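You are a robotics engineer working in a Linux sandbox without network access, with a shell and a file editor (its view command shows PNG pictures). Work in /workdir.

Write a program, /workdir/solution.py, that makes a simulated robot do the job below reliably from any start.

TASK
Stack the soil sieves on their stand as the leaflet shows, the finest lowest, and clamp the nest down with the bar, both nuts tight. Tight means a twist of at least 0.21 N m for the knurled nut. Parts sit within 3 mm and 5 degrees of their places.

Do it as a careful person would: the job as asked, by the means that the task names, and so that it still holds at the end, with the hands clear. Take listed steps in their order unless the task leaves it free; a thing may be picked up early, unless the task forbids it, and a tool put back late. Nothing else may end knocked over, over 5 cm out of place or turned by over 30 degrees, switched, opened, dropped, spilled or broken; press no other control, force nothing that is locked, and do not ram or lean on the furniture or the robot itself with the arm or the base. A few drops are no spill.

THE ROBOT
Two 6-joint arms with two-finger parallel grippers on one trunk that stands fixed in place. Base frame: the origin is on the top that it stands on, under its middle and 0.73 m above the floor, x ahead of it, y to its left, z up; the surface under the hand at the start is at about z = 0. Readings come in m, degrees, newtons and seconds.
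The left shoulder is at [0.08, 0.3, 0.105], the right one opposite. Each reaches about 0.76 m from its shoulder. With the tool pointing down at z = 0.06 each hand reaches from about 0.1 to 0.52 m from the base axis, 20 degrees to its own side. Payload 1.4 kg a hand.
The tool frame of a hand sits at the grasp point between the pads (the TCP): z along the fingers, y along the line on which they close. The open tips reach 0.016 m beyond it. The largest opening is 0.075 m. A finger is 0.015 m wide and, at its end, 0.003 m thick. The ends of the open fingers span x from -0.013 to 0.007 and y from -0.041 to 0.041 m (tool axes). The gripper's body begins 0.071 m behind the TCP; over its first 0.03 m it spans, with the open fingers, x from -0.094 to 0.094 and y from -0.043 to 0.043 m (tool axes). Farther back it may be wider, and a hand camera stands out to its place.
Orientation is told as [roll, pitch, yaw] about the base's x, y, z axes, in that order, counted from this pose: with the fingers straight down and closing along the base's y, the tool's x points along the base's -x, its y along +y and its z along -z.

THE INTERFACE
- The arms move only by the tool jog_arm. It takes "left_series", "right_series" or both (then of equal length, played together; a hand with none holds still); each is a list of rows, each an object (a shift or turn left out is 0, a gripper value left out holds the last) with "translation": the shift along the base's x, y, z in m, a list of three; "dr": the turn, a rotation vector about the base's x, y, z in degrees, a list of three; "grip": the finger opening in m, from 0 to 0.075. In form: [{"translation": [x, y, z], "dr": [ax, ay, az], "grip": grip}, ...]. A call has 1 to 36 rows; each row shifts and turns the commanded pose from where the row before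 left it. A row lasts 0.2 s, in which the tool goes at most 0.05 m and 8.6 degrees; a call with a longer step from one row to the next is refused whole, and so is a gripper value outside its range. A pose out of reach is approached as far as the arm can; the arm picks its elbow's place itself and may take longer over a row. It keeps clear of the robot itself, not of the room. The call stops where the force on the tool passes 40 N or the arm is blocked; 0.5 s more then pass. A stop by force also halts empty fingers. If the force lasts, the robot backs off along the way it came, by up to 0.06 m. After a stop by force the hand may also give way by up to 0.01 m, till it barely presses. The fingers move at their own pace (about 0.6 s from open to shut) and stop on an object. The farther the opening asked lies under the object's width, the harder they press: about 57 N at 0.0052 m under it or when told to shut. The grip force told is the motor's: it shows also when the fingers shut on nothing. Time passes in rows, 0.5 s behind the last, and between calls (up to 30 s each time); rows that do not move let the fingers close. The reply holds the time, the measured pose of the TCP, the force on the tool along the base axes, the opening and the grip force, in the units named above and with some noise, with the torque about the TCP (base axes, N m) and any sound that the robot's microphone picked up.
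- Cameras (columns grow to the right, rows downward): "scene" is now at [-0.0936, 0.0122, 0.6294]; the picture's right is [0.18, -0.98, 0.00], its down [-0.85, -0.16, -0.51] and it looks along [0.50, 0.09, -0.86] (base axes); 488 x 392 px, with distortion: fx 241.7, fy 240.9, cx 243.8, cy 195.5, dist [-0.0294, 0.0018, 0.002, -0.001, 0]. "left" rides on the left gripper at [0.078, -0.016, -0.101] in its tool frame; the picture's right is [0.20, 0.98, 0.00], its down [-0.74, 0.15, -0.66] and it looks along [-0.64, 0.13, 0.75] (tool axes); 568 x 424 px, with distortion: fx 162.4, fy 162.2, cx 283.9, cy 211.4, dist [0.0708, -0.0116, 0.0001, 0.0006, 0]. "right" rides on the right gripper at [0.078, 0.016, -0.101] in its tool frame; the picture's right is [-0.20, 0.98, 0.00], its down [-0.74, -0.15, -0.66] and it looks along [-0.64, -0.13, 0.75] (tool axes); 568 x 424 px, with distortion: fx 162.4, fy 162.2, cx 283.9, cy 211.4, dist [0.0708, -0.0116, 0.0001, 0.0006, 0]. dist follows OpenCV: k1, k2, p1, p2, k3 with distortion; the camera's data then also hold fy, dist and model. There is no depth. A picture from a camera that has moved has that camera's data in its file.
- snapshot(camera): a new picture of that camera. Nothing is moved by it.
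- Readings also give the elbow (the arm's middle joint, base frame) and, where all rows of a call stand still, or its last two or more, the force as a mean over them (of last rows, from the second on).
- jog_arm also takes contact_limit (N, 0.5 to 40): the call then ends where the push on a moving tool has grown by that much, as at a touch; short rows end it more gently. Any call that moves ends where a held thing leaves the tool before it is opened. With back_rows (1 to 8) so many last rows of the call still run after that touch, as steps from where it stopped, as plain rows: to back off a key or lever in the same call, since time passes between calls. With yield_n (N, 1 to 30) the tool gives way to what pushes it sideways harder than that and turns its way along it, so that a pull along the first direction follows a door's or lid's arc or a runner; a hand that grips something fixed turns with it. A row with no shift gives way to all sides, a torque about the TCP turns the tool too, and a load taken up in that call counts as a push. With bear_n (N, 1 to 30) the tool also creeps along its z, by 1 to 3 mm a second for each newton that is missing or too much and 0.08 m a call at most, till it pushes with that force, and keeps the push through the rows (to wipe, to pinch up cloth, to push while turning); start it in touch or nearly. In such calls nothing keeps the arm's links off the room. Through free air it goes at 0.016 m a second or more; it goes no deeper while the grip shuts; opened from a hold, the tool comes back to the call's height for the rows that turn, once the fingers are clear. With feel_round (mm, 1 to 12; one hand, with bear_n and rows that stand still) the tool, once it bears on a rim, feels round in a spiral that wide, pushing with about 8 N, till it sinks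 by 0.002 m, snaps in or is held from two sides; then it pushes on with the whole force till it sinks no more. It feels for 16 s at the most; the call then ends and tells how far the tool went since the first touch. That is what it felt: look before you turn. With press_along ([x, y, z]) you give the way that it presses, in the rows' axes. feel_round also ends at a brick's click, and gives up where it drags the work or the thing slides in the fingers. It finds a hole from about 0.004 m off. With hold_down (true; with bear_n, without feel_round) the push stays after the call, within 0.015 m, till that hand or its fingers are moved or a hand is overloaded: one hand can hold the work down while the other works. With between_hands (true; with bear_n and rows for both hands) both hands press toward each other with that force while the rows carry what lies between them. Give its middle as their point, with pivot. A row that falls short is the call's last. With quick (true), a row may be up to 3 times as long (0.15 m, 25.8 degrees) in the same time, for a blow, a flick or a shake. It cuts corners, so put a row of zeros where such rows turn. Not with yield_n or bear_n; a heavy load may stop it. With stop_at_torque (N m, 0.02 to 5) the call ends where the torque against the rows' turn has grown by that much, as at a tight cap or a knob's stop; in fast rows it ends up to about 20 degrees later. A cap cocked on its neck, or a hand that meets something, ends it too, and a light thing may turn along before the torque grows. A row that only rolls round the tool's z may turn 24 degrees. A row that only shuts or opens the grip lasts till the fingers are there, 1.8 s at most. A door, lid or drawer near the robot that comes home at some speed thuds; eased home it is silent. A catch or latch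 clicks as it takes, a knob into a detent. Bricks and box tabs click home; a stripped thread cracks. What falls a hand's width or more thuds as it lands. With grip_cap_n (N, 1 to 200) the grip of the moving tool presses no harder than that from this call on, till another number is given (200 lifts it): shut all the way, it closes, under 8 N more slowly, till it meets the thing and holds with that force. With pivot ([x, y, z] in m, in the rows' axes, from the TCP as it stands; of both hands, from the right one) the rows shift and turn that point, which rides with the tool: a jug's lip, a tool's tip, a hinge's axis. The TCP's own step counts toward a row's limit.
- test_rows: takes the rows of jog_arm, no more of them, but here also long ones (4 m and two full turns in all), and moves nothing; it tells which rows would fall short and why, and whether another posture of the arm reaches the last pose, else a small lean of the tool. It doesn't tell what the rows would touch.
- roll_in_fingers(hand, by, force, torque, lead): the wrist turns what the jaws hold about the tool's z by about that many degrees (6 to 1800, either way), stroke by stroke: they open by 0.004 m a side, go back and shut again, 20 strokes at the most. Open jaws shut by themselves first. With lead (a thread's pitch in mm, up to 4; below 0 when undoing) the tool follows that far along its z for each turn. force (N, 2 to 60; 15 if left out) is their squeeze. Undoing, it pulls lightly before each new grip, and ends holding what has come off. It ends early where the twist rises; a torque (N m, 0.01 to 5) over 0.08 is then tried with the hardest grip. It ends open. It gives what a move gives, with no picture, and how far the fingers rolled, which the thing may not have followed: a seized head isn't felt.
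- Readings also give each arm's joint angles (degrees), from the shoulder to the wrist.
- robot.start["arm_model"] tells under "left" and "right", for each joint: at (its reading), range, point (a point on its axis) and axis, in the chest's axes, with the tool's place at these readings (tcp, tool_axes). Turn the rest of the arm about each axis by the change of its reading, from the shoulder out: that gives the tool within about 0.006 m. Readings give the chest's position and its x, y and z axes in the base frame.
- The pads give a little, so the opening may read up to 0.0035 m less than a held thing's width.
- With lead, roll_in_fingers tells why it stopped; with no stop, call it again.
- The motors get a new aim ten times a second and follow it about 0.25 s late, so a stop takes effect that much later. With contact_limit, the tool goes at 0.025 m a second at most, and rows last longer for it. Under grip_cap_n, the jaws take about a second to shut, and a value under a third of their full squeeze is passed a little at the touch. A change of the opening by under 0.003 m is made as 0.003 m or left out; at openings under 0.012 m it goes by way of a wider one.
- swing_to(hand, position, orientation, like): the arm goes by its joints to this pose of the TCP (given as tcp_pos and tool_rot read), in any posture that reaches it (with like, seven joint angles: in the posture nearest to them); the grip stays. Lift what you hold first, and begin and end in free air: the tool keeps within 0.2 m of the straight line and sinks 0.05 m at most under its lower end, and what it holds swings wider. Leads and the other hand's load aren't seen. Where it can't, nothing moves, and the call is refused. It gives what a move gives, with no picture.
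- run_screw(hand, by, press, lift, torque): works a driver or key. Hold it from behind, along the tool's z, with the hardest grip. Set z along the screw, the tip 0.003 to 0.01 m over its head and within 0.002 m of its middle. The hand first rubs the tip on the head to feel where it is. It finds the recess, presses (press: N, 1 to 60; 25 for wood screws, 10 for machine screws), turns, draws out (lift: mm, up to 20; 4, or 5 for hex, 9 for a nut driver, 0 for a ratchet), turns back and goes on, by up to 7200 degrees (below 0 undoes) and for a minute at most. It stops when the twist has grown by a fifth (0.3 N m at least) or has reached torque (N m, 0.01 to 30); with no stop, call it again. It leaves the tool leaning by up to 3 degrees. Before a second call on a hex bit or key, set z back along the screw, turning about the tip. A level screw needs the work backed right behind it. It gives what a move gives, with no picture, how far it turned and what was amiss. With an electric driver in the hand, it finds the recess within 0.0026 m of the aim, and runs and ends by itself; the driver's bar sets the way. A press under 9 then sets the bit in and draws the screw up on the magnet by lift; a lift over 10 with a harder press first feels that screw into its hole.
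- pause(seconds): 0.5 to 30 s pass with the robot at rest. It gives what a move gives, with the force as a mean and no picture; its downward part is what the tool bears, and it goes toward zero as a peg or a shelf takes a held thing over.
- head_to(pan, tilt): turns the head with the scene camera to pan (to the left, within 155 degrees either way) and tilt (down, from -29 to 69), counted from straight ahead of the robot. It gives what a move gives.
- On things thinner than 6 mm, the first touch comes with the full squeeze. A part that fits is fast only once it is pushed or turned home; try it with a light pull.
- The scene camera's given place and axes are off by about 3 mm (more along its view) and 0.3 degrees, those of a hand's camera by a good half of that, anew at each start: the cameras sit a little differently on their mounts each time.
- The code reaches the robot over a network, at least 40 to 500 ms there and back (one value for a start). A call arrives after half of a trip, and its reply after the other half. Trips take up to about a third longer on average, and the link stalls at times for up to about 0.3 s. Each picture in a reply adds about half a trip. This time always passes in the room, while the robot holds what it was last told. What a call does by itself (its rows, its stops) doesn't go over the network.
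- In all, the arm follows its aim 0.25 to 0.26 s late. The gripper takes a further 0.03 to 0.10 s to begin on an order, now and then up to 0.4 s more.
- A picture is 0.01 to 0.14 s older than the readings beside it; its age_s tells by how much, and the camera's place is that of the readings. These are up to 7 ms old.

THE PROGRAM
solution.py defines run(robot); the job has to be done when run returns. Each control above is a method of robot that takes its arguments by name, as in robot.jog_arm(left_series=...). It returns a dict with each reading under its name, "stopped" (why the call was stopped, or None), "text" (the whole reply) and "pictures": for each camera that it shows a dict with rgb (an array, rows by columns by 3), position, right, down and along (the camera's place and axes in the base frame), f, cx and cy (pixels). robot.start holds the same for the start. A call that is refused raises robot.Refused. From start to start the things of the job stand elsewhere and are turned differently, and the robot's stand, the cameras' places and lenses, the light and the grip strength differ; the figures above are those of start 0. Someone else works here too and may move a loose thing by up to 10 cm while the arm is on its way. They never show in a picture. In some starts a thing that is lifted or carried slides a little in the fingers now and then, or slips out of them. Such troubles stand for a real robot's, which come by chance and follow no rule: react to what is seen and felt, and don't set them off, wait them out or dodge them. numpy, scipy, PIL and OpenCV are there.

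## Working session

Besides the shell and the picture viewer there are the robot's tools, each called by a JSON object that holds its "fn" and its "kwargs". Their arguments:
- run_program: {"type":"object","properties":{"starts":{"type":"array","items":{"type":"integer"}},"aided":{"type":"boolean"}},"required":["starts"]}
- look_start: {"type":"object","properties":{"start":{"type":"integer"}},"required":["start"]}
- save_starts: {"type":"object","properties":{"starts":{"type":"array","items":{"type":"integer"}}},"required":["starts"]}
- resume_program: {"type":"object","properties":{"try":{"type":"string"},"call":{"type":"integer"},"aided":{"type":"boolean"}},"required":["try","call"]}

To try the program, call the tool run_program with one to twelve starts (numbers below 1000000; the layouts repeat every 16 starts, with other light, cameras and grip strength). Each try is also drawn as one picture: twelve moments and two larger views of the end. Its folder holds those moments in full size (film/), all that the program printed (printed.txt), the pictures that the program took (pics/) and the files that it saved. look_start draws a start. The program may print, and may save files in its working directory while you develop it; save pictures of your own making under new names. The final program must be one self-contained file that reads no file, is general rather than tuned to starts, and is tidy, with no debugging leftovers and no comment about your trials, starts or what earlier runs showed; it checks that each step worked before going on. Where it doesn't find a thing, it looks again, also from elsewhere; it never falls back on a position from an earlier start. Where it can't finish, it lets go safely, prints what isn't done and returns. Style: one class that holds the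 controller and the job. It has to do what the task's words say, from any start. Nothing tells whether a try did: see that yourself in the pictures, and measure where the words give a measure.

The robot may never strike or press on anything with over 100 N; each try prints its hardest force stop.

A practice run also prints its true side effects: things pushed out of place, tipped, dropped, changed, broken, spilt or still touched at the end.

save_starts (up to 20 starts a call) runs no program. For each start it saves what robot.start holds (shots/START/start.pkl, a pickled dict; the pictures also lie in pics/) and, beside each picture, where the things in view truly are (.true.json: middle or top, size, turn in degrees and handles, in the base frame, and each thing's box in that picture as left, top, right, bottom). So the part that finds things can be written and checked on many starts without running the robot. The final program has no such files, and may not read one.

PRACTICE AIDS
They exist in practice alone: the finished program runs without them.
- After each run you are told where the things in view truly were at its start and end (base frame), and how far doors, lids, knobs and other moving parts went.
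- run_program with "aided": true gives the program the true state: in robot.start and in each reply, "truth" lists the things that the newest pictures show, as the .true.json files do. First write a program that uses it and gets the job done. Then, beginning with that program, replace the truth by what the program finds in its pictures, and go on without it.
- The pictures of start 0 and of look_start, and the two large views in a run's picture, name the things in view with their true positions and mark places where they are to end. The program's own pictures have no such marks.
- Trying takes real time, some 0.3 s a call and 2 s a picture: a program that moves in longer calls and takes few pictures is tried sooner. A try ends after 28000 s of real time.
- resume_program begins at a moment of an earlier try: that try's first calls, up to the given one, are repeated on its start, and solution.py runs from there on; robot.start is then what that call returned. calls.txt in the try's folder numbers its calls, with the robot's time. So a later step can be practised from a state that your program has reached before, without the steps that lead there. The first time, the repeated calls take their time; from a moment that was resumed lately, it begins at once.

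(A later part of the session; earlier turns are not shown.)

View /workdir/dev/scene0.png

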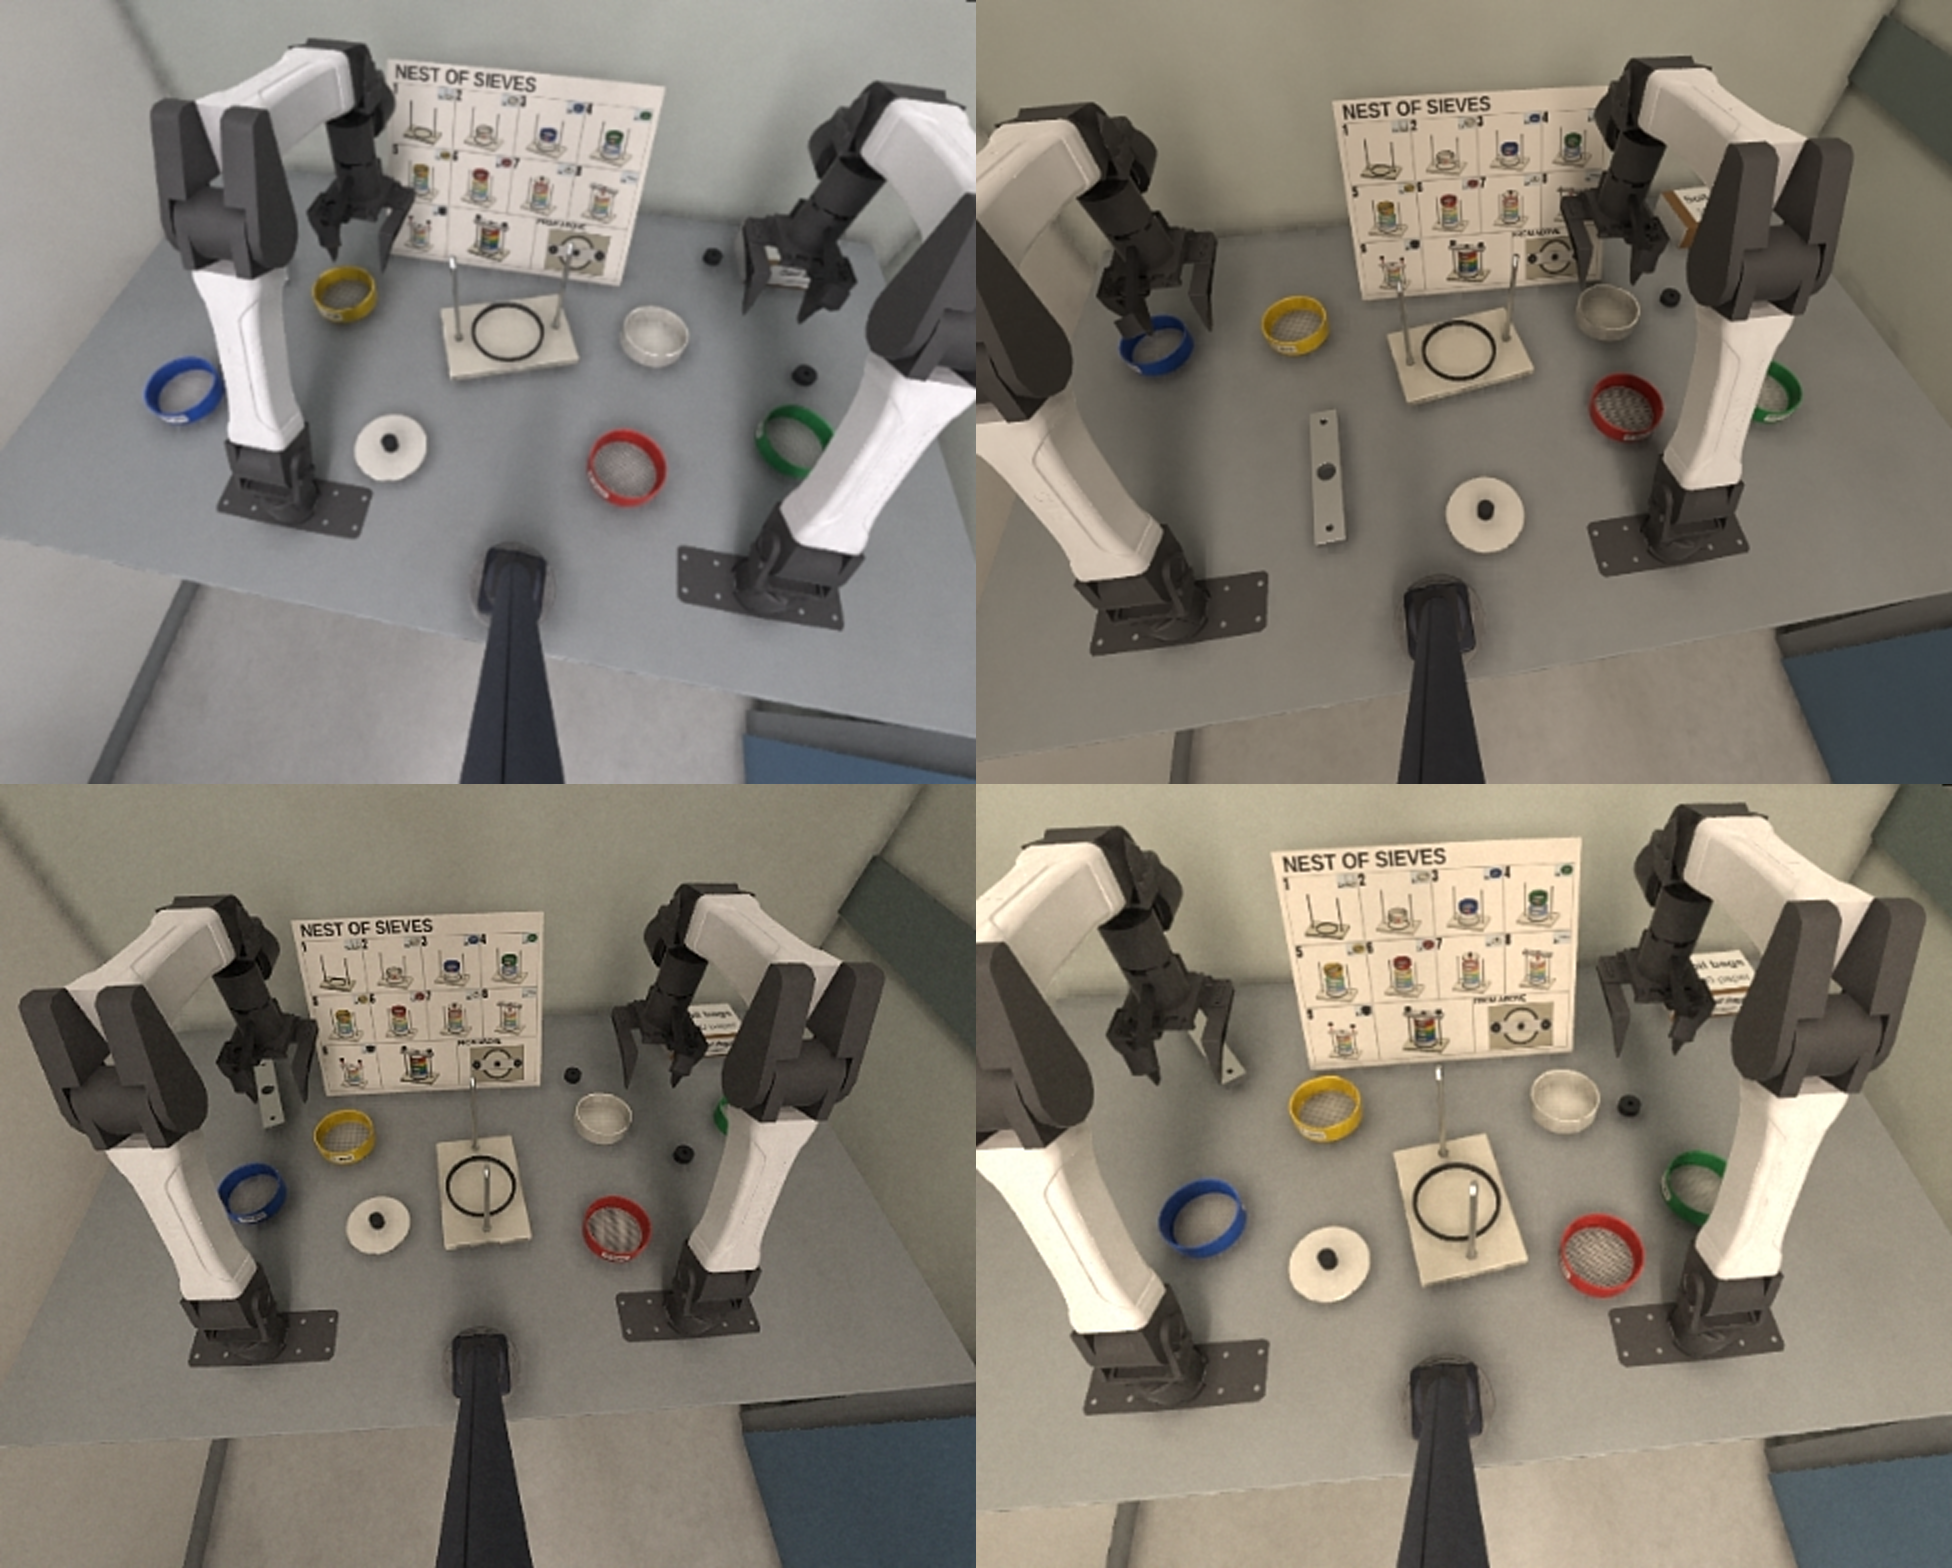

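View /workdir/dev/scene1.png

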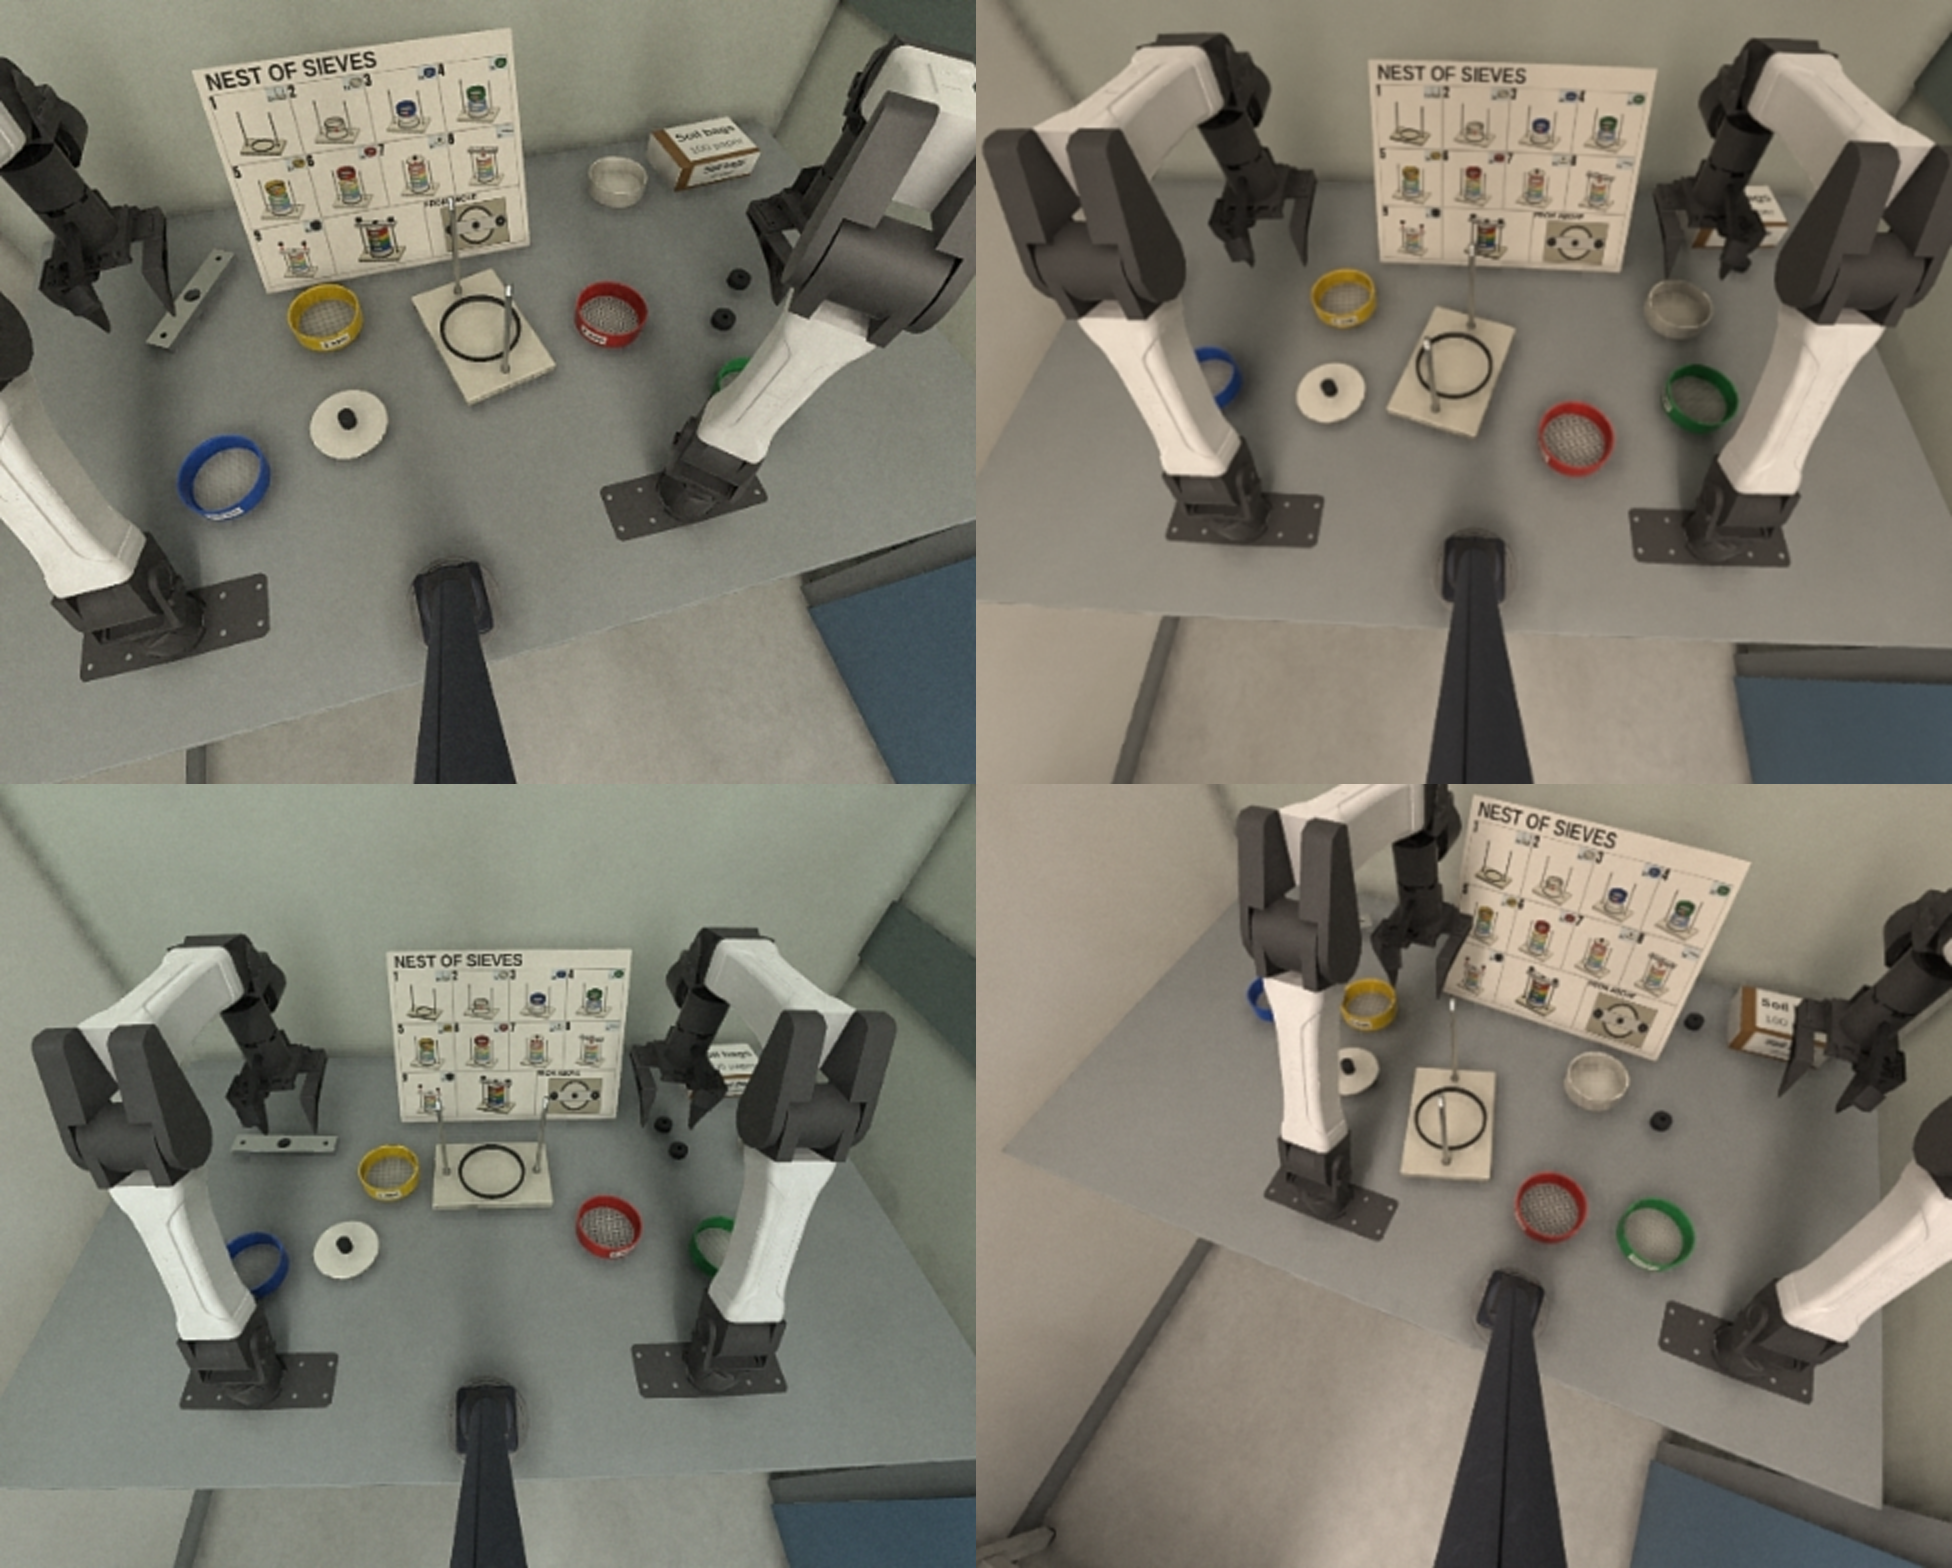

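```bash
cd /workdir; cat > dev/leaf.py <<'E'
import json,pickle,cv2,numpy as np
ims=[]
for s in range(16):
    T=json.load(open(f'shots/{s}/pics/000_scene.true.json'))['things']
    b=[t for t in T if t['name']=='sieve leaflet'][0]['box']
    im=pickle.load(open(f'shots/{s}/start.pkl','rb'))['pictures']['scene']['rgb']
    ims.append(cv2.resize(im[b[1]:b[3],b[0]:b[2]],(400,320),interpolation=cv2.INTER_CUBIC))
g=np.vstack([np.hstack(ims[i*4:i*4+4]) for i in range(4)])
cv2.imwrite('dev/leaf.png',g[:,:,::-1])
E
python3 dev/leaf.py
```

```text
(no output)
```

View /workdir/dev/leaf.png

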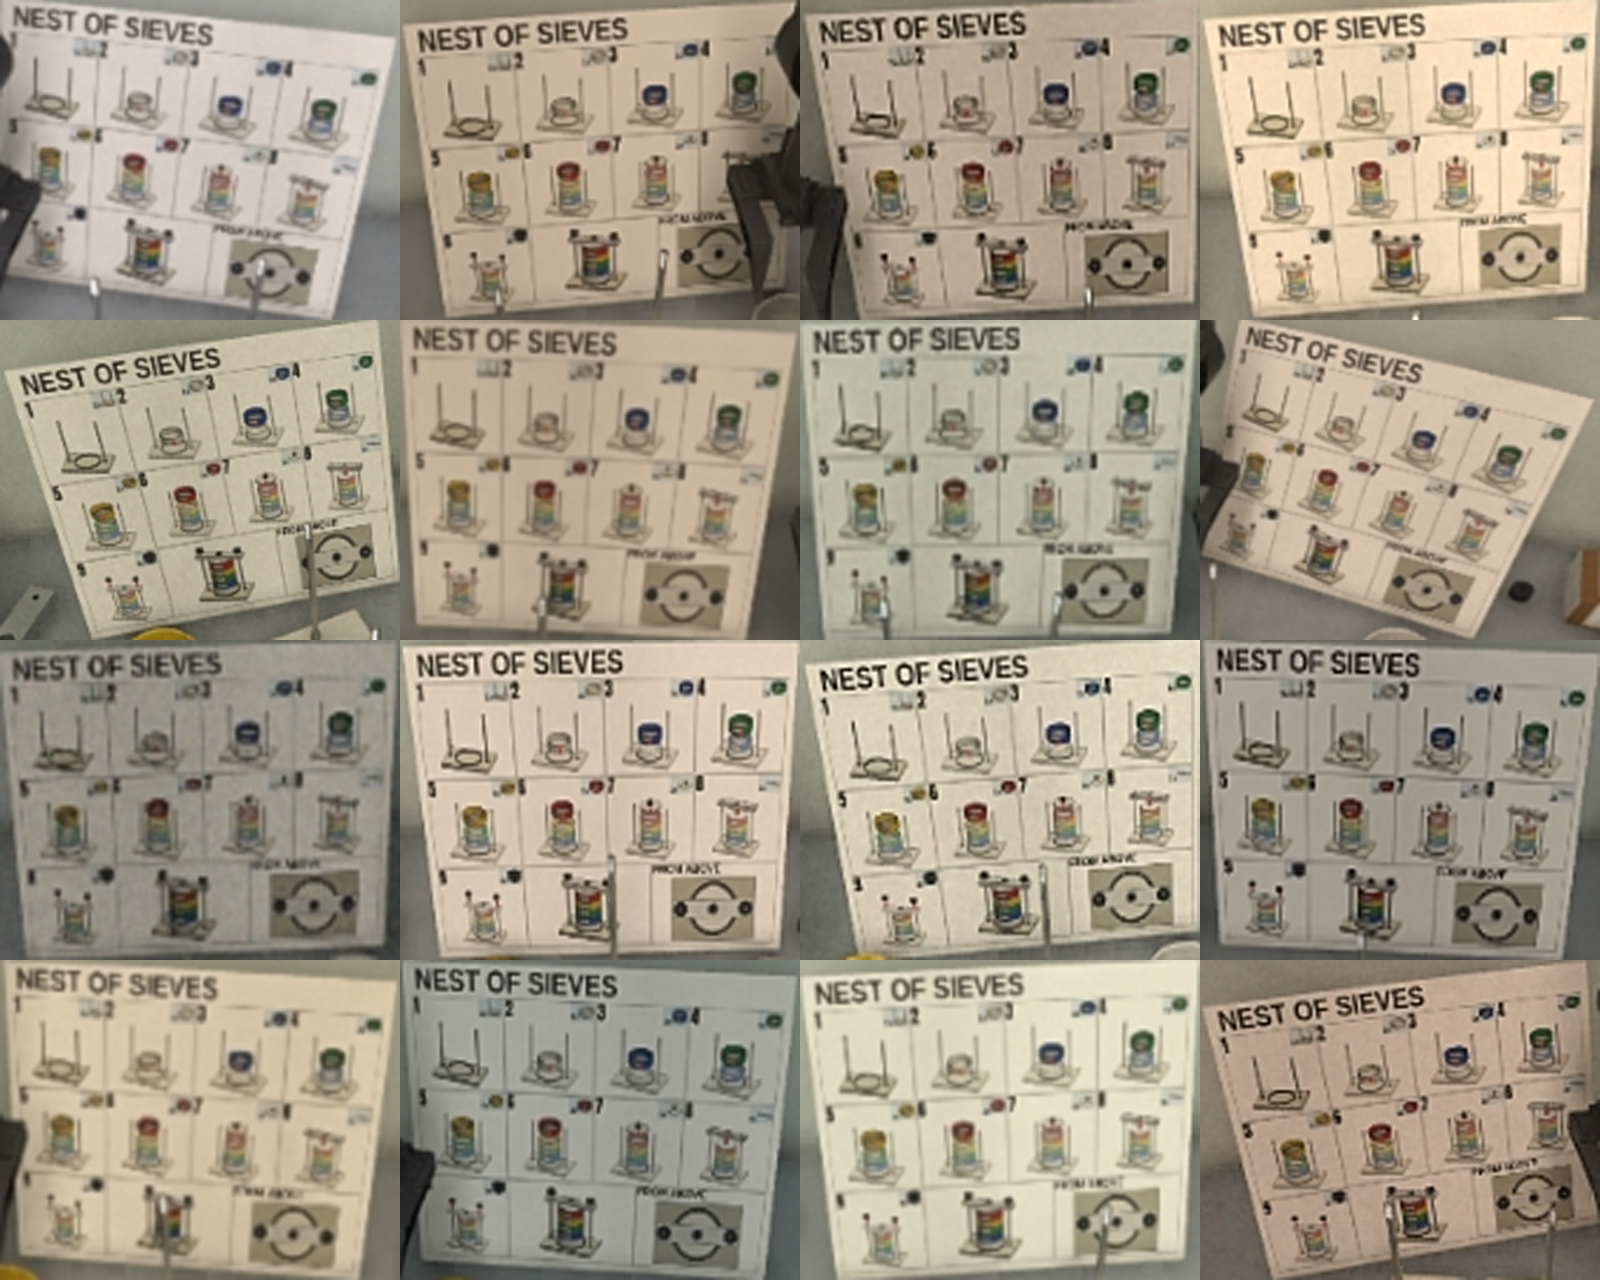

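{"fn": "look_start", "kwargs": {"start": 6}}

```text
time_s: 0.0
left_tcp_pos: [0.3982, 0.2975, 0.1355]
left_tool_rot: [-0.3, -0.1, 0.2]
left_force: [-1.4, -0.1, -0.8]
left_torque: [0.03, -0.01, 0.0]
left_gripper_width: 0.075
left_finger_force: 0.1
left_joint angles: [0.2, 25.0, 0.0, 71.5, 83.3, 89.7, 0.5]
left_elbow: [0.192, 0.299, 0.3439]
right_tcp_pos: [0.3999, -0.298, 0.1309]
right_tool_rot: [0.2, -0.5, -0.1]
right_force: [-0.4, 0.2, 0.2]
right_torque: [0.03, 0.0, 0.0]
right_gripper_width: 0.075
right_finger_force: 0.0
right_joint angles: [0.2, 24.8, 0.0, 72.8, 81.9, 89.8, 0.3]
right_elbow: [0.1909, -0.2989, 0.3448]
chest position: [0.0, 0.0001, 0.1051]
chest axes: [[1.0, 0.0, 0.0], [0.0, 1.0, 0.0], [0.0, 0.0, 1.0]]
head pan, tilt: [-1.4, 53.1]
pictures: runs/002_start6/pics/000_scene.png, runs/002_start6/pics/000_right.png, runs/002_start6/pics/000_left.png
```

```bash
cd /workdir; cat > dev/hand.py <<'E'
import json,pickle,cv2,numpy as np
ims=[]
for s in [1,6,11]:
    st=pickle.load(open(f'shots/{s}/start.pkl','rb'))
    ims.append(np.vstack([st['pictures'][c]['rgb'] for c in ['left','right']]))
cv2.imwrite('dev/hand.png',np.hstack(ims)[:,:,::-1])
for s in range(16):
    st=pickle.load(open(f'shots/{s}/start.pkl','rb'))
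    print(s,[(c,st['pictures'][c]['f'],st['pictures'][c]['cx'],st['pictures'][c]['cy'],st['pictures'][c]['rgb'].shape[:2],st['pictures'][c]['dist'].round(3).tolist()) for c in ['scene','left','right']])
E
python3 dev/hand.py
```

```text
0 [('scene', 241.7, 243.8, 195.5, (392, 488), [-0.029, 0.002, 0.002, -0.001, 0.0]), ('left', 162.4, 283.9, 211.4, (424, 568), [0.071, -0.012, 0.0, 0.001, 0.0]), ('right', 162.4, 283.9, 211.4, (424, 568), [0.071, -0.012, 0.0, 0.001, 0.0])]
1 [('scene', 249.6, 243.8, 195.5, (392, 488), [-0.029, 0.002, 0.002, -0.001, 0.0]), ('left', 162.4, 283.9, 211.4, (424, 568), [0.071, -0.012, 0.0, 0.001, 0.0]), ('right', 162.4, 283.9, 211.4, (424, 568), [0.071, -0.012, 0.0, 0.001, 0.0])]
2 [('scene', 215.4, 243.8, 195.5, (392, 488), [-0.029, 0.002, 0.002, -0.001, 0.0]), ('left', 162.4, 283.9, 211.4, (424, 568), [0.071, -0.012, 0.0, 0.001, 0.0]), ('right', 162.4, 283.9, 211.4, (424, 568), [0.071, -0.012, 0.0, 0.001, 0.0])]
3 [('scene', 266.2, 243.8, 195.5, (392, 488), [-0.029, 0.002, 0.002, -0.001, 0.0]), ('left', 162.4, 283.9, 211.4, (424, 568), [0.071, -0.012, 0.0, 0.001, 0.0]), ('right', 162.4, 283.9, 211.4, (424, 568), [0.071, -0.012, 0.0, 0.001, 0.0])]
4 [('scene', 266.3, 243.8, 195.5, (392, 488), [-0.029, 0.002, 0.002, -0.001, 0.0]), ('left', 162.4, 283.9, 211.4, (424, 568), [0.071, -0.012, 0.0, 0.001, 0.0]), ('right', 162.4, 283.9, 211.4, (424, 568), [0.071, -0.012, 0.0, 0.001, 0.0])]
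5 [('scene', 241.5, 243.8, 195.5, (392, 488), [-0.029, 0.002, 0.002, -0.001, 0.0]), ('left', 162.4, 283.9, 211.4, (424, 568), [0.071, -0.012, 0.0, 0.001, 0.0]), ('right', 162.4, 283.9, 211.4, (424, 568), [0.071, -0.012, 0.0, 0.001, 0.0])]
6 [('scene', 224.9, 243.8, 195.5, (392, 488), [-0.029, 0.002, 0.002, -0.001, 0.0]), ('left', 162.4, 283.9, 211.4, (424, 568), [0.071, -0.012, 0.0, 0.001, 0.0]), ('right', 162.4, 283.9, 211.4, (424, 568), [0.071, -0.012, 0.0, 0.001, 0.0])]
7 [('scene', 223.0, 243.8, 195.5, (392, 488), [-0.029, 0.002, 0.002, -0.001, 0.0]), ('left', 162.4, 283.9, 211.4, (424, 568), [0.071, -0.012, 0.0, 0.001, 0.0]), ('right', 162.4, 283.9, 211.4, (424, 568), [0.071, -0.012, 0.0, 0.001, 0.0])]
8 [('scene', 222.9, 243.8, 195.5, (392, 488), [-0.029, 0.002, 0.002, -0.001, 0.0]), ('left', 162.4, 283.9, 211.4, (424, 568), [0.071, -0.012, 0.0, 0.001, 0.0]), ('right', 162.4, 283.9, 211.4, (424, 568), [0.071, -0.012, 0.0, 0.001, 0.0])]
9 [('scene', 253.1, 243.8, 195.5, (392, 488), [-0.029, 0.002, 0.002, -0.001, 0.0]), ('left', 162.4, 283.9, 211.4, (424, 568), [0.071, -0.012, 0.0, 0.001, 0.0]), ('right', 162.4, 283.9, 211.4, (424, 568), [0.071, -0.012, 0.0, 0.001, 0.0])]
10 [('scene', 241.8, 243.8, 195.5, (392, 488), [-0.029, 0.002, 0.002, -0.001, 0.0]), ('left', 162.4, 283.9, 211.4, (424, 568), [0.071, -0.012, 0.0, 0.001, 0.0]), ('right', 162.4, 283.9, 211.4, (424, 568), [0.071, -0.012, 0.0, 0.001, 0.0])]
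11 [('scene', 235.1, 243.8, 195.5, (392, 488), [-0.029, 0.002, 0.002, -0.001, 0.0]), ('left', 162.4, 283.9, 211.4, (424, 568), [0.071, -0.012, 0.0, 0.001, 0.0]), ('right', 162.4, 283.9, 211.4, (424, 568), [0.071, -0.012, 0.0, 0.001, 0.0])]
12 [('scene', 217.1, 243.8, 195.5, (392, 488), [-0.029, 0.002, 0.002, -0.001, 0.0]), ('left', 162.4, 283.9, 211.4, (424, 568), [0.071, -0.012, 0.0, 0.001, 0.0]), ('right', 162.4, 283.9, 211.4, (424, 568), [0.071, -0.012, 0.0, 0.001, 0.0])]
13 [('scene', 250.1, 243.8, 195.5, (392, 488), [-0.029, 0.002, 0.002, -0.001, 0.0]), ('left', 162.4, 283.9, 211.4, (424, 568), [0.071, -0.012, 0.0, 0.001, 0.0]), ('right', 162.4, 283.9, 211.4, (424, 568), [0.071, -0.012, 0.0, 0.001, 0.0])]
14 [('scene', 251.3, 243.8, 195.5, (392, 488), [-0.029, 0.002, 0.002, -0.001, 0.0]), ('left', 162.4, 283.9, 211.4, (424, 568), [0.071, -0.012, 0.0, 0.001, 0.0]), ('right', 162.4, 283.9, 211.4, (424, 568), [0.071, -0.012, 0.0, 0.001, 0.0])]
15 [('scene', 243.5, 243.8, 195.5, (392, 488), [-0.029, 0.002, 0.002, -0.001, 0.0]), ('left', 162.4, 283.9, 211.4, (424, 568), [0.071, -0.012, 0.0, 0.001, 0.0]), ('right', 162.4, 283.9, 211.4, (424, 568), [0.071, -0.012, 0.0, 0.001, 0.0])]
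```

View /workdir/dev/hand.png

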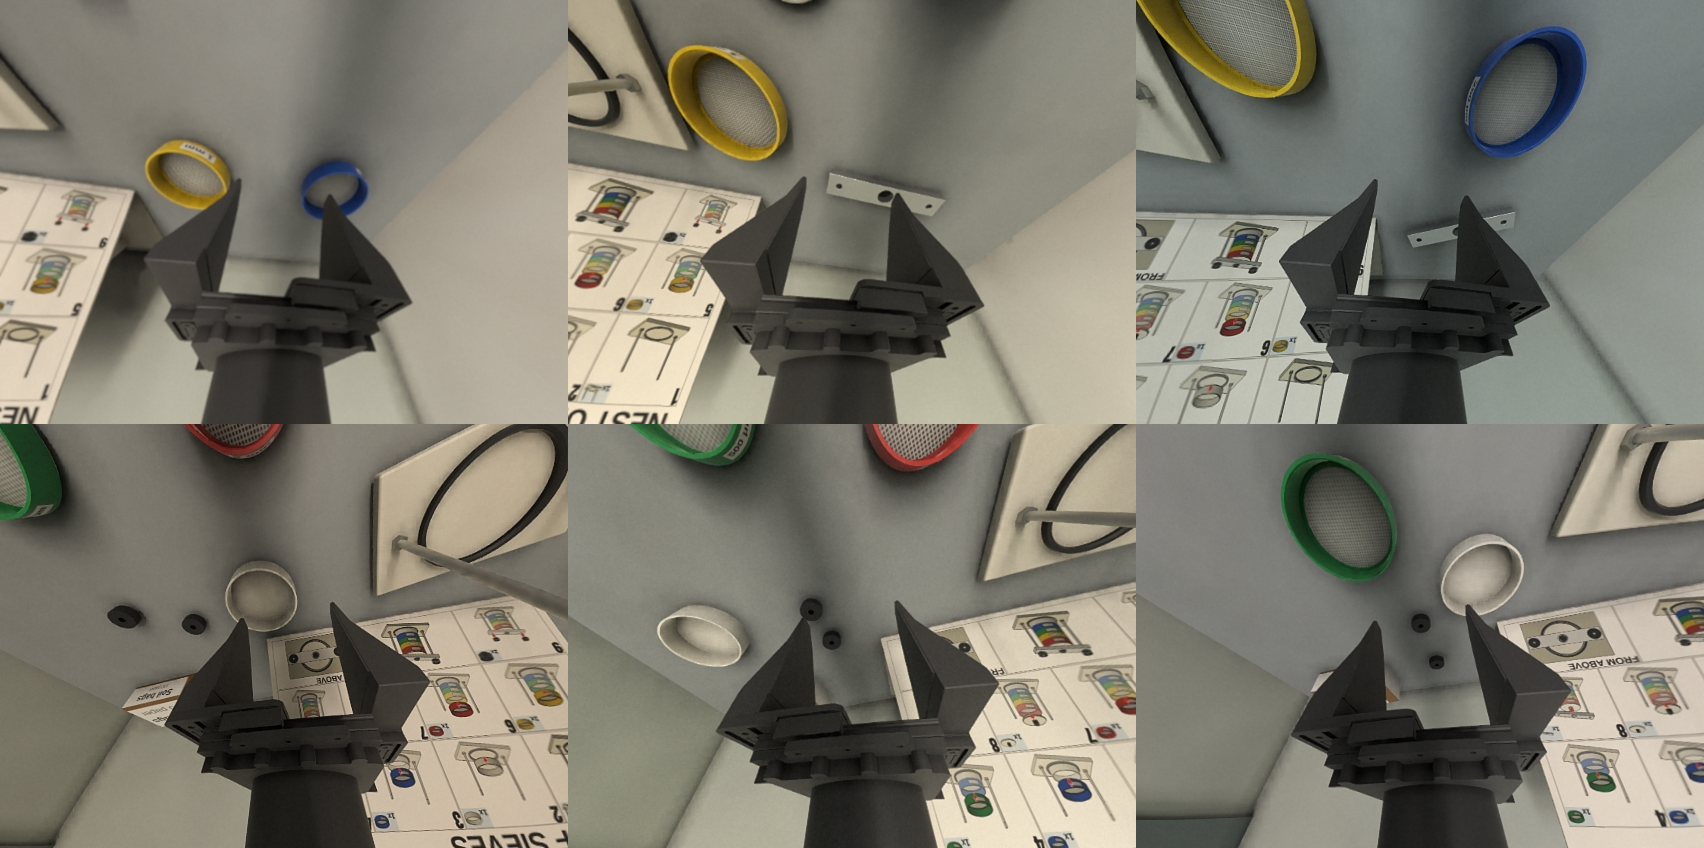

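```bash
cd /workdir; cat > dev/base.py <<'E'
import numpy as np, pickle, time
from scipy.spatial.transform import Rotation as Rot
R0=np.diag([-1.,1.,-1.])
def rot_of(rpy): return Rot.from_euler('xyz',rpy,degrees=True).as_matrix()@R0
class X:
    def __init__(s,robot):
        s.r=robot; s.last=robot.start; s.log=[('start',{},robot.start)]
    def call(s,name,**k):
        t=time.time()
        try: o=getattr(s.r,name)(**k)
        except s.r.Refused as e:
            print('REFUSED',name,e); return None
        s.log.append((name,k,o))
        if 'left_tcp_pos' in o: s.last=o
        s.dt=time.time()-t
        return o
    def pose(s,h): return np.array(s.last[h+'_tcp_pos']),rot_of(s.last[h+'_tool_rot'])
    def show(s,h,tag=''):
        o=s.last
        print(len(s.log)-1,tag,'t',o['time_s'],o[h+'_tcp_pos'],o[h+'_tool_rot'],'F',o[h+'_force'],o[h+'_torque'],'w',o[h+'_gripper_width'],o[h+'_finger_force'],o['stopped'],list(o.get('pictures',{})),round(s.dt,1))
    def jog(s,h,d=(0,0,0),dr=(0,0,0),grip=None,step=0.03,still=0,**k):
        d=np.array(d,float);dr=np.array(dr,float)
        n=int(max(1,np.ceil(np.linalg.norm(d)/step),np.ceil(np.linalg.norm(dr)/8)))
        rows=[{'translation':(d/n).tolist(),'dr':(dr/n).tolist()} for i in range(n)]+[{} for i in range(still)]
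        if grip is not None: rows[0]['grip']=grip
        return s.call('jog_arm',**{h+'_series':rows},**k)
    def go(s,h,p,rpy,**k):
        p0,Ra=s.pose(h)
        return s.jog(h,np.array(p)-p0,Rot.from_matrix(rot_of(rpy)@Ra.T).as_rotvec(degrees=True),**k)
    def save(s): pickle.dump(s.log,open('log.pkl','wb'))
E
cat dev/base.py > solution.py; cat >> solution.py <<'E'
def run(robot):
    x=X(robot)
    o=x.jog('left',(0,0,0.1)); print(o['text']); print([k for k in o]); x.show('left')
    for i in range(3): x.jog('left'); x.show('left','zero')
    o=x.call('pause',seconds=1); x.show('left','pause'); print(o['text'])
    for d in [(0.001,0,0)]*4+[(-0.001,0,0)]*4+[(0,0.001,0)]*4+[(0,0,0.001)]*4+[(0,0,-0.001)]*4:
        x.jog('left',d); x.show('left',str(d))
    o=x.call('snapshot',camera='left'); print(o['text'],list(o),x.dt)
    o=x.call('test_rows',left_series=[{'translation':[0.3,0,0]},{'translation':[0.1,0,0]}]); print(o)
    x.save()
E
```

```text
(no output)
```

{"fn": "run_program", "kwargs": {"starts": [6], "aided": true}}

```text
start 6: the program ran to its end; ended at 21 s after 27 calls; force stops 0; side effects: none; picture: runs/003_start6/film.png
truly, at the start (base frame, m): sieve stand middle [0.39, -0.018, 0.096], turned 90.0 degrees; sieve pan middle [0.437, -0.53, 0.015], turned -44.0 degrees; blue sieve middle [0.219, 0.348, 0.018], turned -92.0 degrees; green sieve middle [0.228, -0.372, 0.018], turned 120.0 degrees; yellow sieve middle [0.391, 0.159, 0.018], turned -87.0 degrees; red sieve middle [0.273, -0.199, 0.018], turned -73.0 degrees; sieve lid middle [0.251, 0.214, 0.017], turned -168.0 degrees; clamp bar middle [0.47, 0.364, 0.008], turned 87.0 degrees; knurled nut middle [0.499, -0.35, 0.01], turned -76.0 degrees; knurled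 nut middle [0.434, -0.36, 0.01], turned 94.0 degrees; sieve leaflet middle [0.624, -0.056, 0.133], turned -90.0 degrees; soil bag packet middle [0.64, -0.5, 0.025], turned -86.0 degrees
truly, at the end (base frame, m): sieve stand middle [0.39, -0.018, 0.096], turned 90.0 degrees; sieve pan middle [0.437, -0.53, 0.015], turned -44.0 degrees; blue sieve middle [0.219, 0.348, 0.018], turned -92.0 degrees; green sieve middle [0.228, -0.372, 0.018], turned 120.0 degrees; yellow sieve middle [0.391, 0.159, 0.018], turned -87.0 degrees; red sieve middle [0.273, -0.199, 0.018], turned -73.0 degrees; sieve lid middle [0.251, 0.214, 0.017], turned -168.0 degrees; clamp bar middle [0.47, 0.364, 0.008], turned 87.0 degrees; knurled nut middle [0.499, -0.35, 0.01], turned -76.0 degrees; knurled nut middle [0.434, -0.36, 0.01], turned 94.0 degrees; sieve leaflet middle [0.624, -0.056, 0.133], turned -90.0 degrees; soil bag packet middle [0.64, -0.5, 0.025], turned -86.0 degrees
0.4] F [6.5, 0.8, 1.4] [0.02, 0.04, 0.0] w 0.075 0.2 None [] 0.6
24 (0, 0, -0.001) t 20.4 [0.3975, 0.301, 0.1553] [-0.3, -0.4, 0.4] F [4.4, 0.0, 1.6] [0.01, 0.02, 0.01] w 0.075 0.0 None [] 0.4
25 (0, 0, -0.001) t 21.2 [0.3974, 0.301, 0.1552] [-0.3, -0.3, 0.4] F [2.2, -0.6, 1.5] [0.02, -0.02, 0.03] w 0.075 0.0 None [] 0.5
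taken ['stopped', 'text', 'taken', 'truth', 'pictures'] 0.5021090507507324
{'stopped': None, 'text': 'left hand would fall short: row 1, 2 (row 1: joint 4 at its end (1 is at the shoulder); short by 0.296 m and 0.0 degrees; no clear posture reaches the last pose from here)', 'left hand would fall short': 'row 1, 2 (row 1: joint 4 at its end (1 is at the shoulder); short by 0.296 m and 0.0 degrees; no clear posture reaches the last pose from here)', 'truth': [{'name': 'sieve stand', 'centre': [0.39, -0.018, 0.096], 'size': [0.2, 0.135, 0.191], 'yaw': 90.0, 'tilt': 0, 'foot_top_z': [0.0, 0.191]}, {'name': 'sieve pan', 'centre': [0.437, -0.53, 0.015], 'size': [0.1, 0.1, 0.03], 'yaw': -44.0, 'tilt': 0, 'foot_top_z': [0.0, 0.03]}, {'name': 'blue sieve', 'centre': [0.219, 0.348, 0.018], 'size': [0.1, 0.1, 0.035], 'yaw': -92.0, 'tilt': 0, 'foot_top_z': [0.0, 0.035]}, {'name': 'green sieve', 'centre': [0.228, -0.372, 0.018], 'size': [0.1, 0.1, 0.035], 'yaw': 120.0, 'tilt': 0, 'foot_top_z': [0.0, 0.035]}, {'name': 'yellow sieve', 'centre': [0.391, 0.159, 0.018], 'size': [0.1, 0.1, 0.035], 'yaw': -87.0, 'tilt': 0, 'foot_top_z': [0.0, 0.035]}, {'name': 'red sieve', 'centre': [0.273, -0.199, 0.018], 'size': [0.1, 0.1, 0.035], 'yaw': -73.0, 'tilt': 0, 'foot_top_z': [0.0, 0.035]}, {'name': 'sieve lid', 'centre': [0.251, 0.214, 0.017], 'size': [0.1, 0.1, 0.033], 'yaw': -168.0, 'tilt': 0, 'foot_top_z': [0.0, 0.033], 'handles': [[0.251, 0.214, 0.023]]}, {'name': 'clamp bar', 'centre': [0.47, 0.364, 0.008], 'size': [0.192, 0.038, 0.016], 'yaw': 87.0, 'tilt': 0, 'foot_top_z': [0.0, 0.016]}, {'name': 'knurled nut', 'centre': [0.499, -0.35, 0.01], 'size': [0.032, 0.032, 0.02], 'yaw': -76.0, 'tilt': 0, 'foot_top_z': [0.0, 0.02]}, {'name': 'knurled nut', 'centre': [0.434, -0.36, 0.01], 'size':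 [0.032, 0.032, 0.02], 'yaw': 94.0, 'tilt': 0, 'foot_top_z': [0.0, 0.02]}, {'name': 'sieve leaflet', 'centre': [0.624, -0.056, 0.133], 'size': [0.42, 0.193, 0.265], 'yaw': -90.0, 'tilt': 0, 'foot_top_z': [0.0, 0.265]}, {'name': 'soil bag packet', 'centre': [0.64, -0.5, 0.025], 'size': [0.16, 0.11, 0.05], 'yaw': -86.0, 'tilt': 0, 'foot_top_z': [0.0, 0.05]}], 'pictures': {}}
```

```bash
cd /workdir; ls -R runs/003_start6 | head -30; cut -c1-400 runs/003_start6/printed.txt | head -90; head -5 runs/003_start6/calls.txt
```

```text
runs/003_start6:
calls.txt
film
film.png
log.pkl
pics
printed.txt
solution.py

runs/003_start6/film:
00_0s.png
01_0s.png
02_6s.png
03_6s.png
04_6s.png
05_11s.png
06_11s.png
07_17s.png
08_17s.png
09_17s.png
10_21s.png
11_21s.png

runs/003_start6/pics:
000_left.json
000_left.png
000_right.json
000_right.png
000_scene.json
000_scene.png
time_s: 0.8
left_tcp_pos: [0.3981, 0.2971, 0.1547]
left_tool_rot: [-0.3, -0.5, 0.2]
left_force: [3.8, 0.5, 2.5]
left_torque: [0.05, 0.01, -0.01]
left_gripper_width: 0.075
left_finger_force: 0.1
left_joint angles: [0.3, 25.4, 0.0, 66.5, 87.6, 89.7, 0.5]
left_elbow: [0.1931, 0.2989, 0.3439]
left hand out of reach, approached as far as the arm can: row 1 (row 1: joint 4 at its end (1 is at the shoulder); short by 0.005 m and 0.0 degrees)
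right_tcp_pos: [0.4, -0.2979, 0.131]
right_tool_rot: [0.2, -0.5, -0.1]
right_force: [0.1, -0.4, 0.5]
right_torque: [0.0, 0.0, -0.04]
right_gripper_width: 0.075
right_finger_force: 0.1
right_joint angles: [0.2, 24.8, 0.0, 72.8, 81.8, 89.8, 0.3]
right_elbow: [0.1909, -0.2989, 0.3448]
left joints allow a turn about the tool's z of: [120.0, -120.0]
chest position: [0.0, 0.0001, 0.1051]
chest axes: [[1.0, 0.0, 0.0], [0.0, 1.0, 0.0], [0.0, 0.0, 1.0]]
head pan, tilt: [-1.4, 53.1]
['stopped', 'text', 'time_s', 'left_tcp_pos', 'left_tool_rot', 'left_force', 'left_torque', 'left_gripper_width', 'left_finger_force', 'left_joint angles', 'left_elbow', 'left hand out of reach, approached as far as the arm can', 'right_tcp_pos', 'right_tool_rot', 'right_force', 'right_torque', 'right_gripper_width', 'right_finger_force', 'right_joint angles', 'right_elbow', "left joints allow a t
1  t 0.8 [0.3981, 0.2971, 0.1547] [-0.3, -0.5, 0.2] F [3.8, 0.5, 2.5] [0.05, 0.01, -0.01] w 0.075 0.1 None [] 0.7
2 zero t 1.6 [0.398, 0.2971, 0.1547] [-0.3, -0.4, 0.2] F [1.0, -0.1, 0.7] [-0.01, -0.03, 0.0] w 0.075 0.0 None [] 0.6
3 zero t 2.4 [0.398, 0.2972, 0.1547] [-0.3, -0.4, 0.2] F [1.8, -0.4, 1.4] [-0.02, -0.02, -0.02] w 0.075 0.1 None [] 0.5
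4 zero t 3.2 [0.398, 0.2972, 0.1546] [-0.3, -0.4, 0.2] F [1.4, -0.1, 1.3] [-0.02, -0.01, -0.01] w 0.075 0.0 None [] 0.5
5 pause t 4.8 [0.398, 0.2972, 0.1546] [-0.3, -0.4, 0.2] F [1.0, -0.1, 0.1] [-0.01, -0.04, 0.02] w 0.075 0.0 None [] 1.0
time_s: 4.8
left_tcp_pos: [0.398, 0.2972, 0.1546]
left_tool_rot: [-0.3, -0.4, 0.2]
left_force: [1.0, -0.1, 0.1]
left_mean force: [1.18, -0.15, 0.61]
left_torque: [-0.01, -0.04, 0.02]
left_gripper_width: 0.075
left_finger_force: 0.0
left_joint angles: [0.2, 25.4, 0.0, 66.5, 87.6, 89.7, 0.5]
left_elbow: [0.1931, 0.2989, 0.3439]
right_tcp_pos: [0.4, -0.2979, 0.131]
right_tool_rot: [0.2, -0.5, -0.1]
right_force: [-0.2, 0.2, -0.1]
right_mean force: [-0.11, 0.19, 0.0]
right_torque: [0.06, 0.0, 0.0]
right_gripper_width: 0.075
right_finger_force: 0.1
right_joint angles: [0.2, 24.8, 0.0, 72.8, 81.8, 89.8, 0.3]
right_elbow: [0.1909, -0.2989, 0.3448]
chest position: [0.0, 0.0001, 0.1051]
chest axes: [[1.0, 0.0, 0.0], [0.0, 1.0, 0.0], [0.0, 0.0, 1.0]]
head pan, tilt: [-1.4, 53.1]
6 (0.001, 0, 0) t 5.6 [0.3981, 0.2972, 0.1546] [-0.3, -0.4, 0.2] F [-1.3, -0.5, -1.3] [0.02, -0.01, -0.01] w 0.075 0.1 None [] 0.5
7 (0.001, 0, 0) t 6.5 [0.399, 0.2972, 0.155] [-0.3, -0.6, 0.2] F [-4.9, -0.5, -1.6] [0.0, -0.05, 0.01] w 0.075 0.1 None [] 0.9
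8 (0.001, 0, 0) t 7.3 [0.4011, 0.2974, 0.154] [-0.3, -0.6, 0.2] F [-4.4, 0.6, -3.0] [-0.01, 0.02, 0.04] w 0.075 0.1 None [] 0.6
9 (0.001, 0, 0) t 8.1 [0.4024, 0.2975, 0.1542] [-0.3, -0.6, 0.2] F [-4.2, -0.6, -3.6] [0.03, 0.01, -0.01] w 0.075 0.1 None [] 0.6
10 (-0.001, 0, 0) t 8.9 [0.4012, 0.2971, 0.1532] [-0.3, -0.4, 0.2] F [4.9, 0.3, 1.9] [0.02, -0.01, 0.0] w 0.075 0.0 None [] 0.6
11 (-0.001, 0, 0) t 9.7 [0.4008, 0.2971, 0.1535] [-0.3, -0.3, 0.2] F [5.1, 0.5, 1.8] [-0.03, -0.02, 0.0] w 0.075 0.1 None [] 0.6
12 (-0.001, 0, 0) t 10.5 [0.3992, 0.2974, 0.1538] [-0.3, -0.3, 0.2] F [4.5, -0.8, 1.6] [-0.04, -0.01, 0.03] w 0.075 0.0 None [] 0.6
13 (-0.001, 0, 0) t 11.3 [0.3986, 0.2975, 0.1543] [-0.3, -0.3, 0.2] F [4.4, -0.3, 1.7] [0.01, -0.02, -0.01] w 0.075 0.1 None [] 0.6
14 (0, 0.001, 0) t 12.1 [0.3986, 0.2984, 0.1541] [-0.3, -0.3, 0.3] F [-1.4, -1.0, -1.7] [-0.03, -0.01, 0.01] w 0.075 0.0 None [] 0.7
15 (0, 0.001, 0) t 12.9 [0.3976, 0.2995, 0.1537] [-0.3, -0.1, 0.4] F [-0.5, -1.2, -0.7] [0.01, -0.04, 0.05] w 0.075 0.1 None [] 0.5
16 (0, 0.001, 0) t 13.7 [0.3975, 0.3001, 0.1537] [-0.3, -0.2, 0.5] F [1.6, -0.5, -0.4] [-0.01, 0.0, 0.01] w 0.075 0.1 None [] 0.5
17 (0, 0.001, 0) t 14.5 [0.3975, 0.3006, 0.1537] [-0.3, -0.2, 0.5] F [1.6, -1.5, -0.2] [-0.02, 0.05, 0.04] w 0.075 0.1 None [] 0.5
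18 (0, 0, 0.001) t 15.3 [0.3975, 0.3006, 0.1538] [-0.3, -0.2, 0.5] F [1.6, -0.1, 1.5] [0.0, 0.01, 0.01] w 0.075 0.0 None [] 0.5
19 (0, 0, 0.001) t 16.1 [0.3979, 0.3011, 0.1547] [-0.3, -0.3, 0.5] F [-0.9, -0.4, -1.4] [0.0, -0.05, 0.02] w 0.075 0.1 None [] 0.5
20 (0, 0, 0.001) t 17.0 [0.3979, 0.3011, 0.1548] [-0.3, -0.3, 0.5] F [-0.2, -0.9, -1.1] [-0.01, -0.02, 0.01] w 0.075 0.0 None [] 0.5
21 (0, 0, 0.001) t 17.8 [0.3976, 0.3011, 0.1552] [-0.3, -0.3, 0.4] F [0.5, -0.5, -1.5] [-0.01, -0.01, 0.0] w 0.075 0.0 None [] 0.7
22 (0, 0, -0.001) t 18.6 [0.3976, 0.3011, 0.1553] [-0.3, -0.3, 0.4] F [0.2, 0.6, -1.8] [0.04, 0.03, 0.05] w 0.075 0.1 None [] 0.5
23 (0, 0, -0.001) t 19.6 [0.397, 0.301, 0.155] [-0.3, -0.3, 0.4] F [6.5, 0.8, 1.4] [0.02, 0.04, 0.0] w 0.075 0.2 None [] 0.6
24 (0, 0, -0.001) t 20.4 [0.3975, 0.301, 0.1553] [-0.3, -0.4, 0.4] F [4.4, 0.0, 1.6] [0.01, 0.02, 0.01] w 0.075 0.0 None [] 0.4
25 (0, 0, -0.001) t 21.2 [0.3974, 0.301, 0.1552] [-0.3, -0.3, 0.4] F [2.2, -0.6, 1.5] [0.02, -0.02, 0.03] w 0.075 0.0 None [] 0.5
taken ['stopped', 'text', 'taken', 'truth', 'pictures'] 0.5021090507507324
{'stopped': None, 'text': 'left hand would fall short: row 1, 2 (row 1: joint 4 at its end (1 is at the shoulder); short by 0.296 m and 0.0 degrees; no clear posture reaches the last pose from here)', 'left hand would fall short': 'row 1, 2 (row 1: joint 4 at its end (1 is at the shoulder); short by 0.296 m and 0.0 degrees; no clear posture reaches the last pose from here)', 'truth': [{'name': 'si
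1 0.8 s jog_arm
2 1.6 s jog_arm
3 2.4 s jog_arm
4 3.2 s jog_arm
5 4.8 s pause
```

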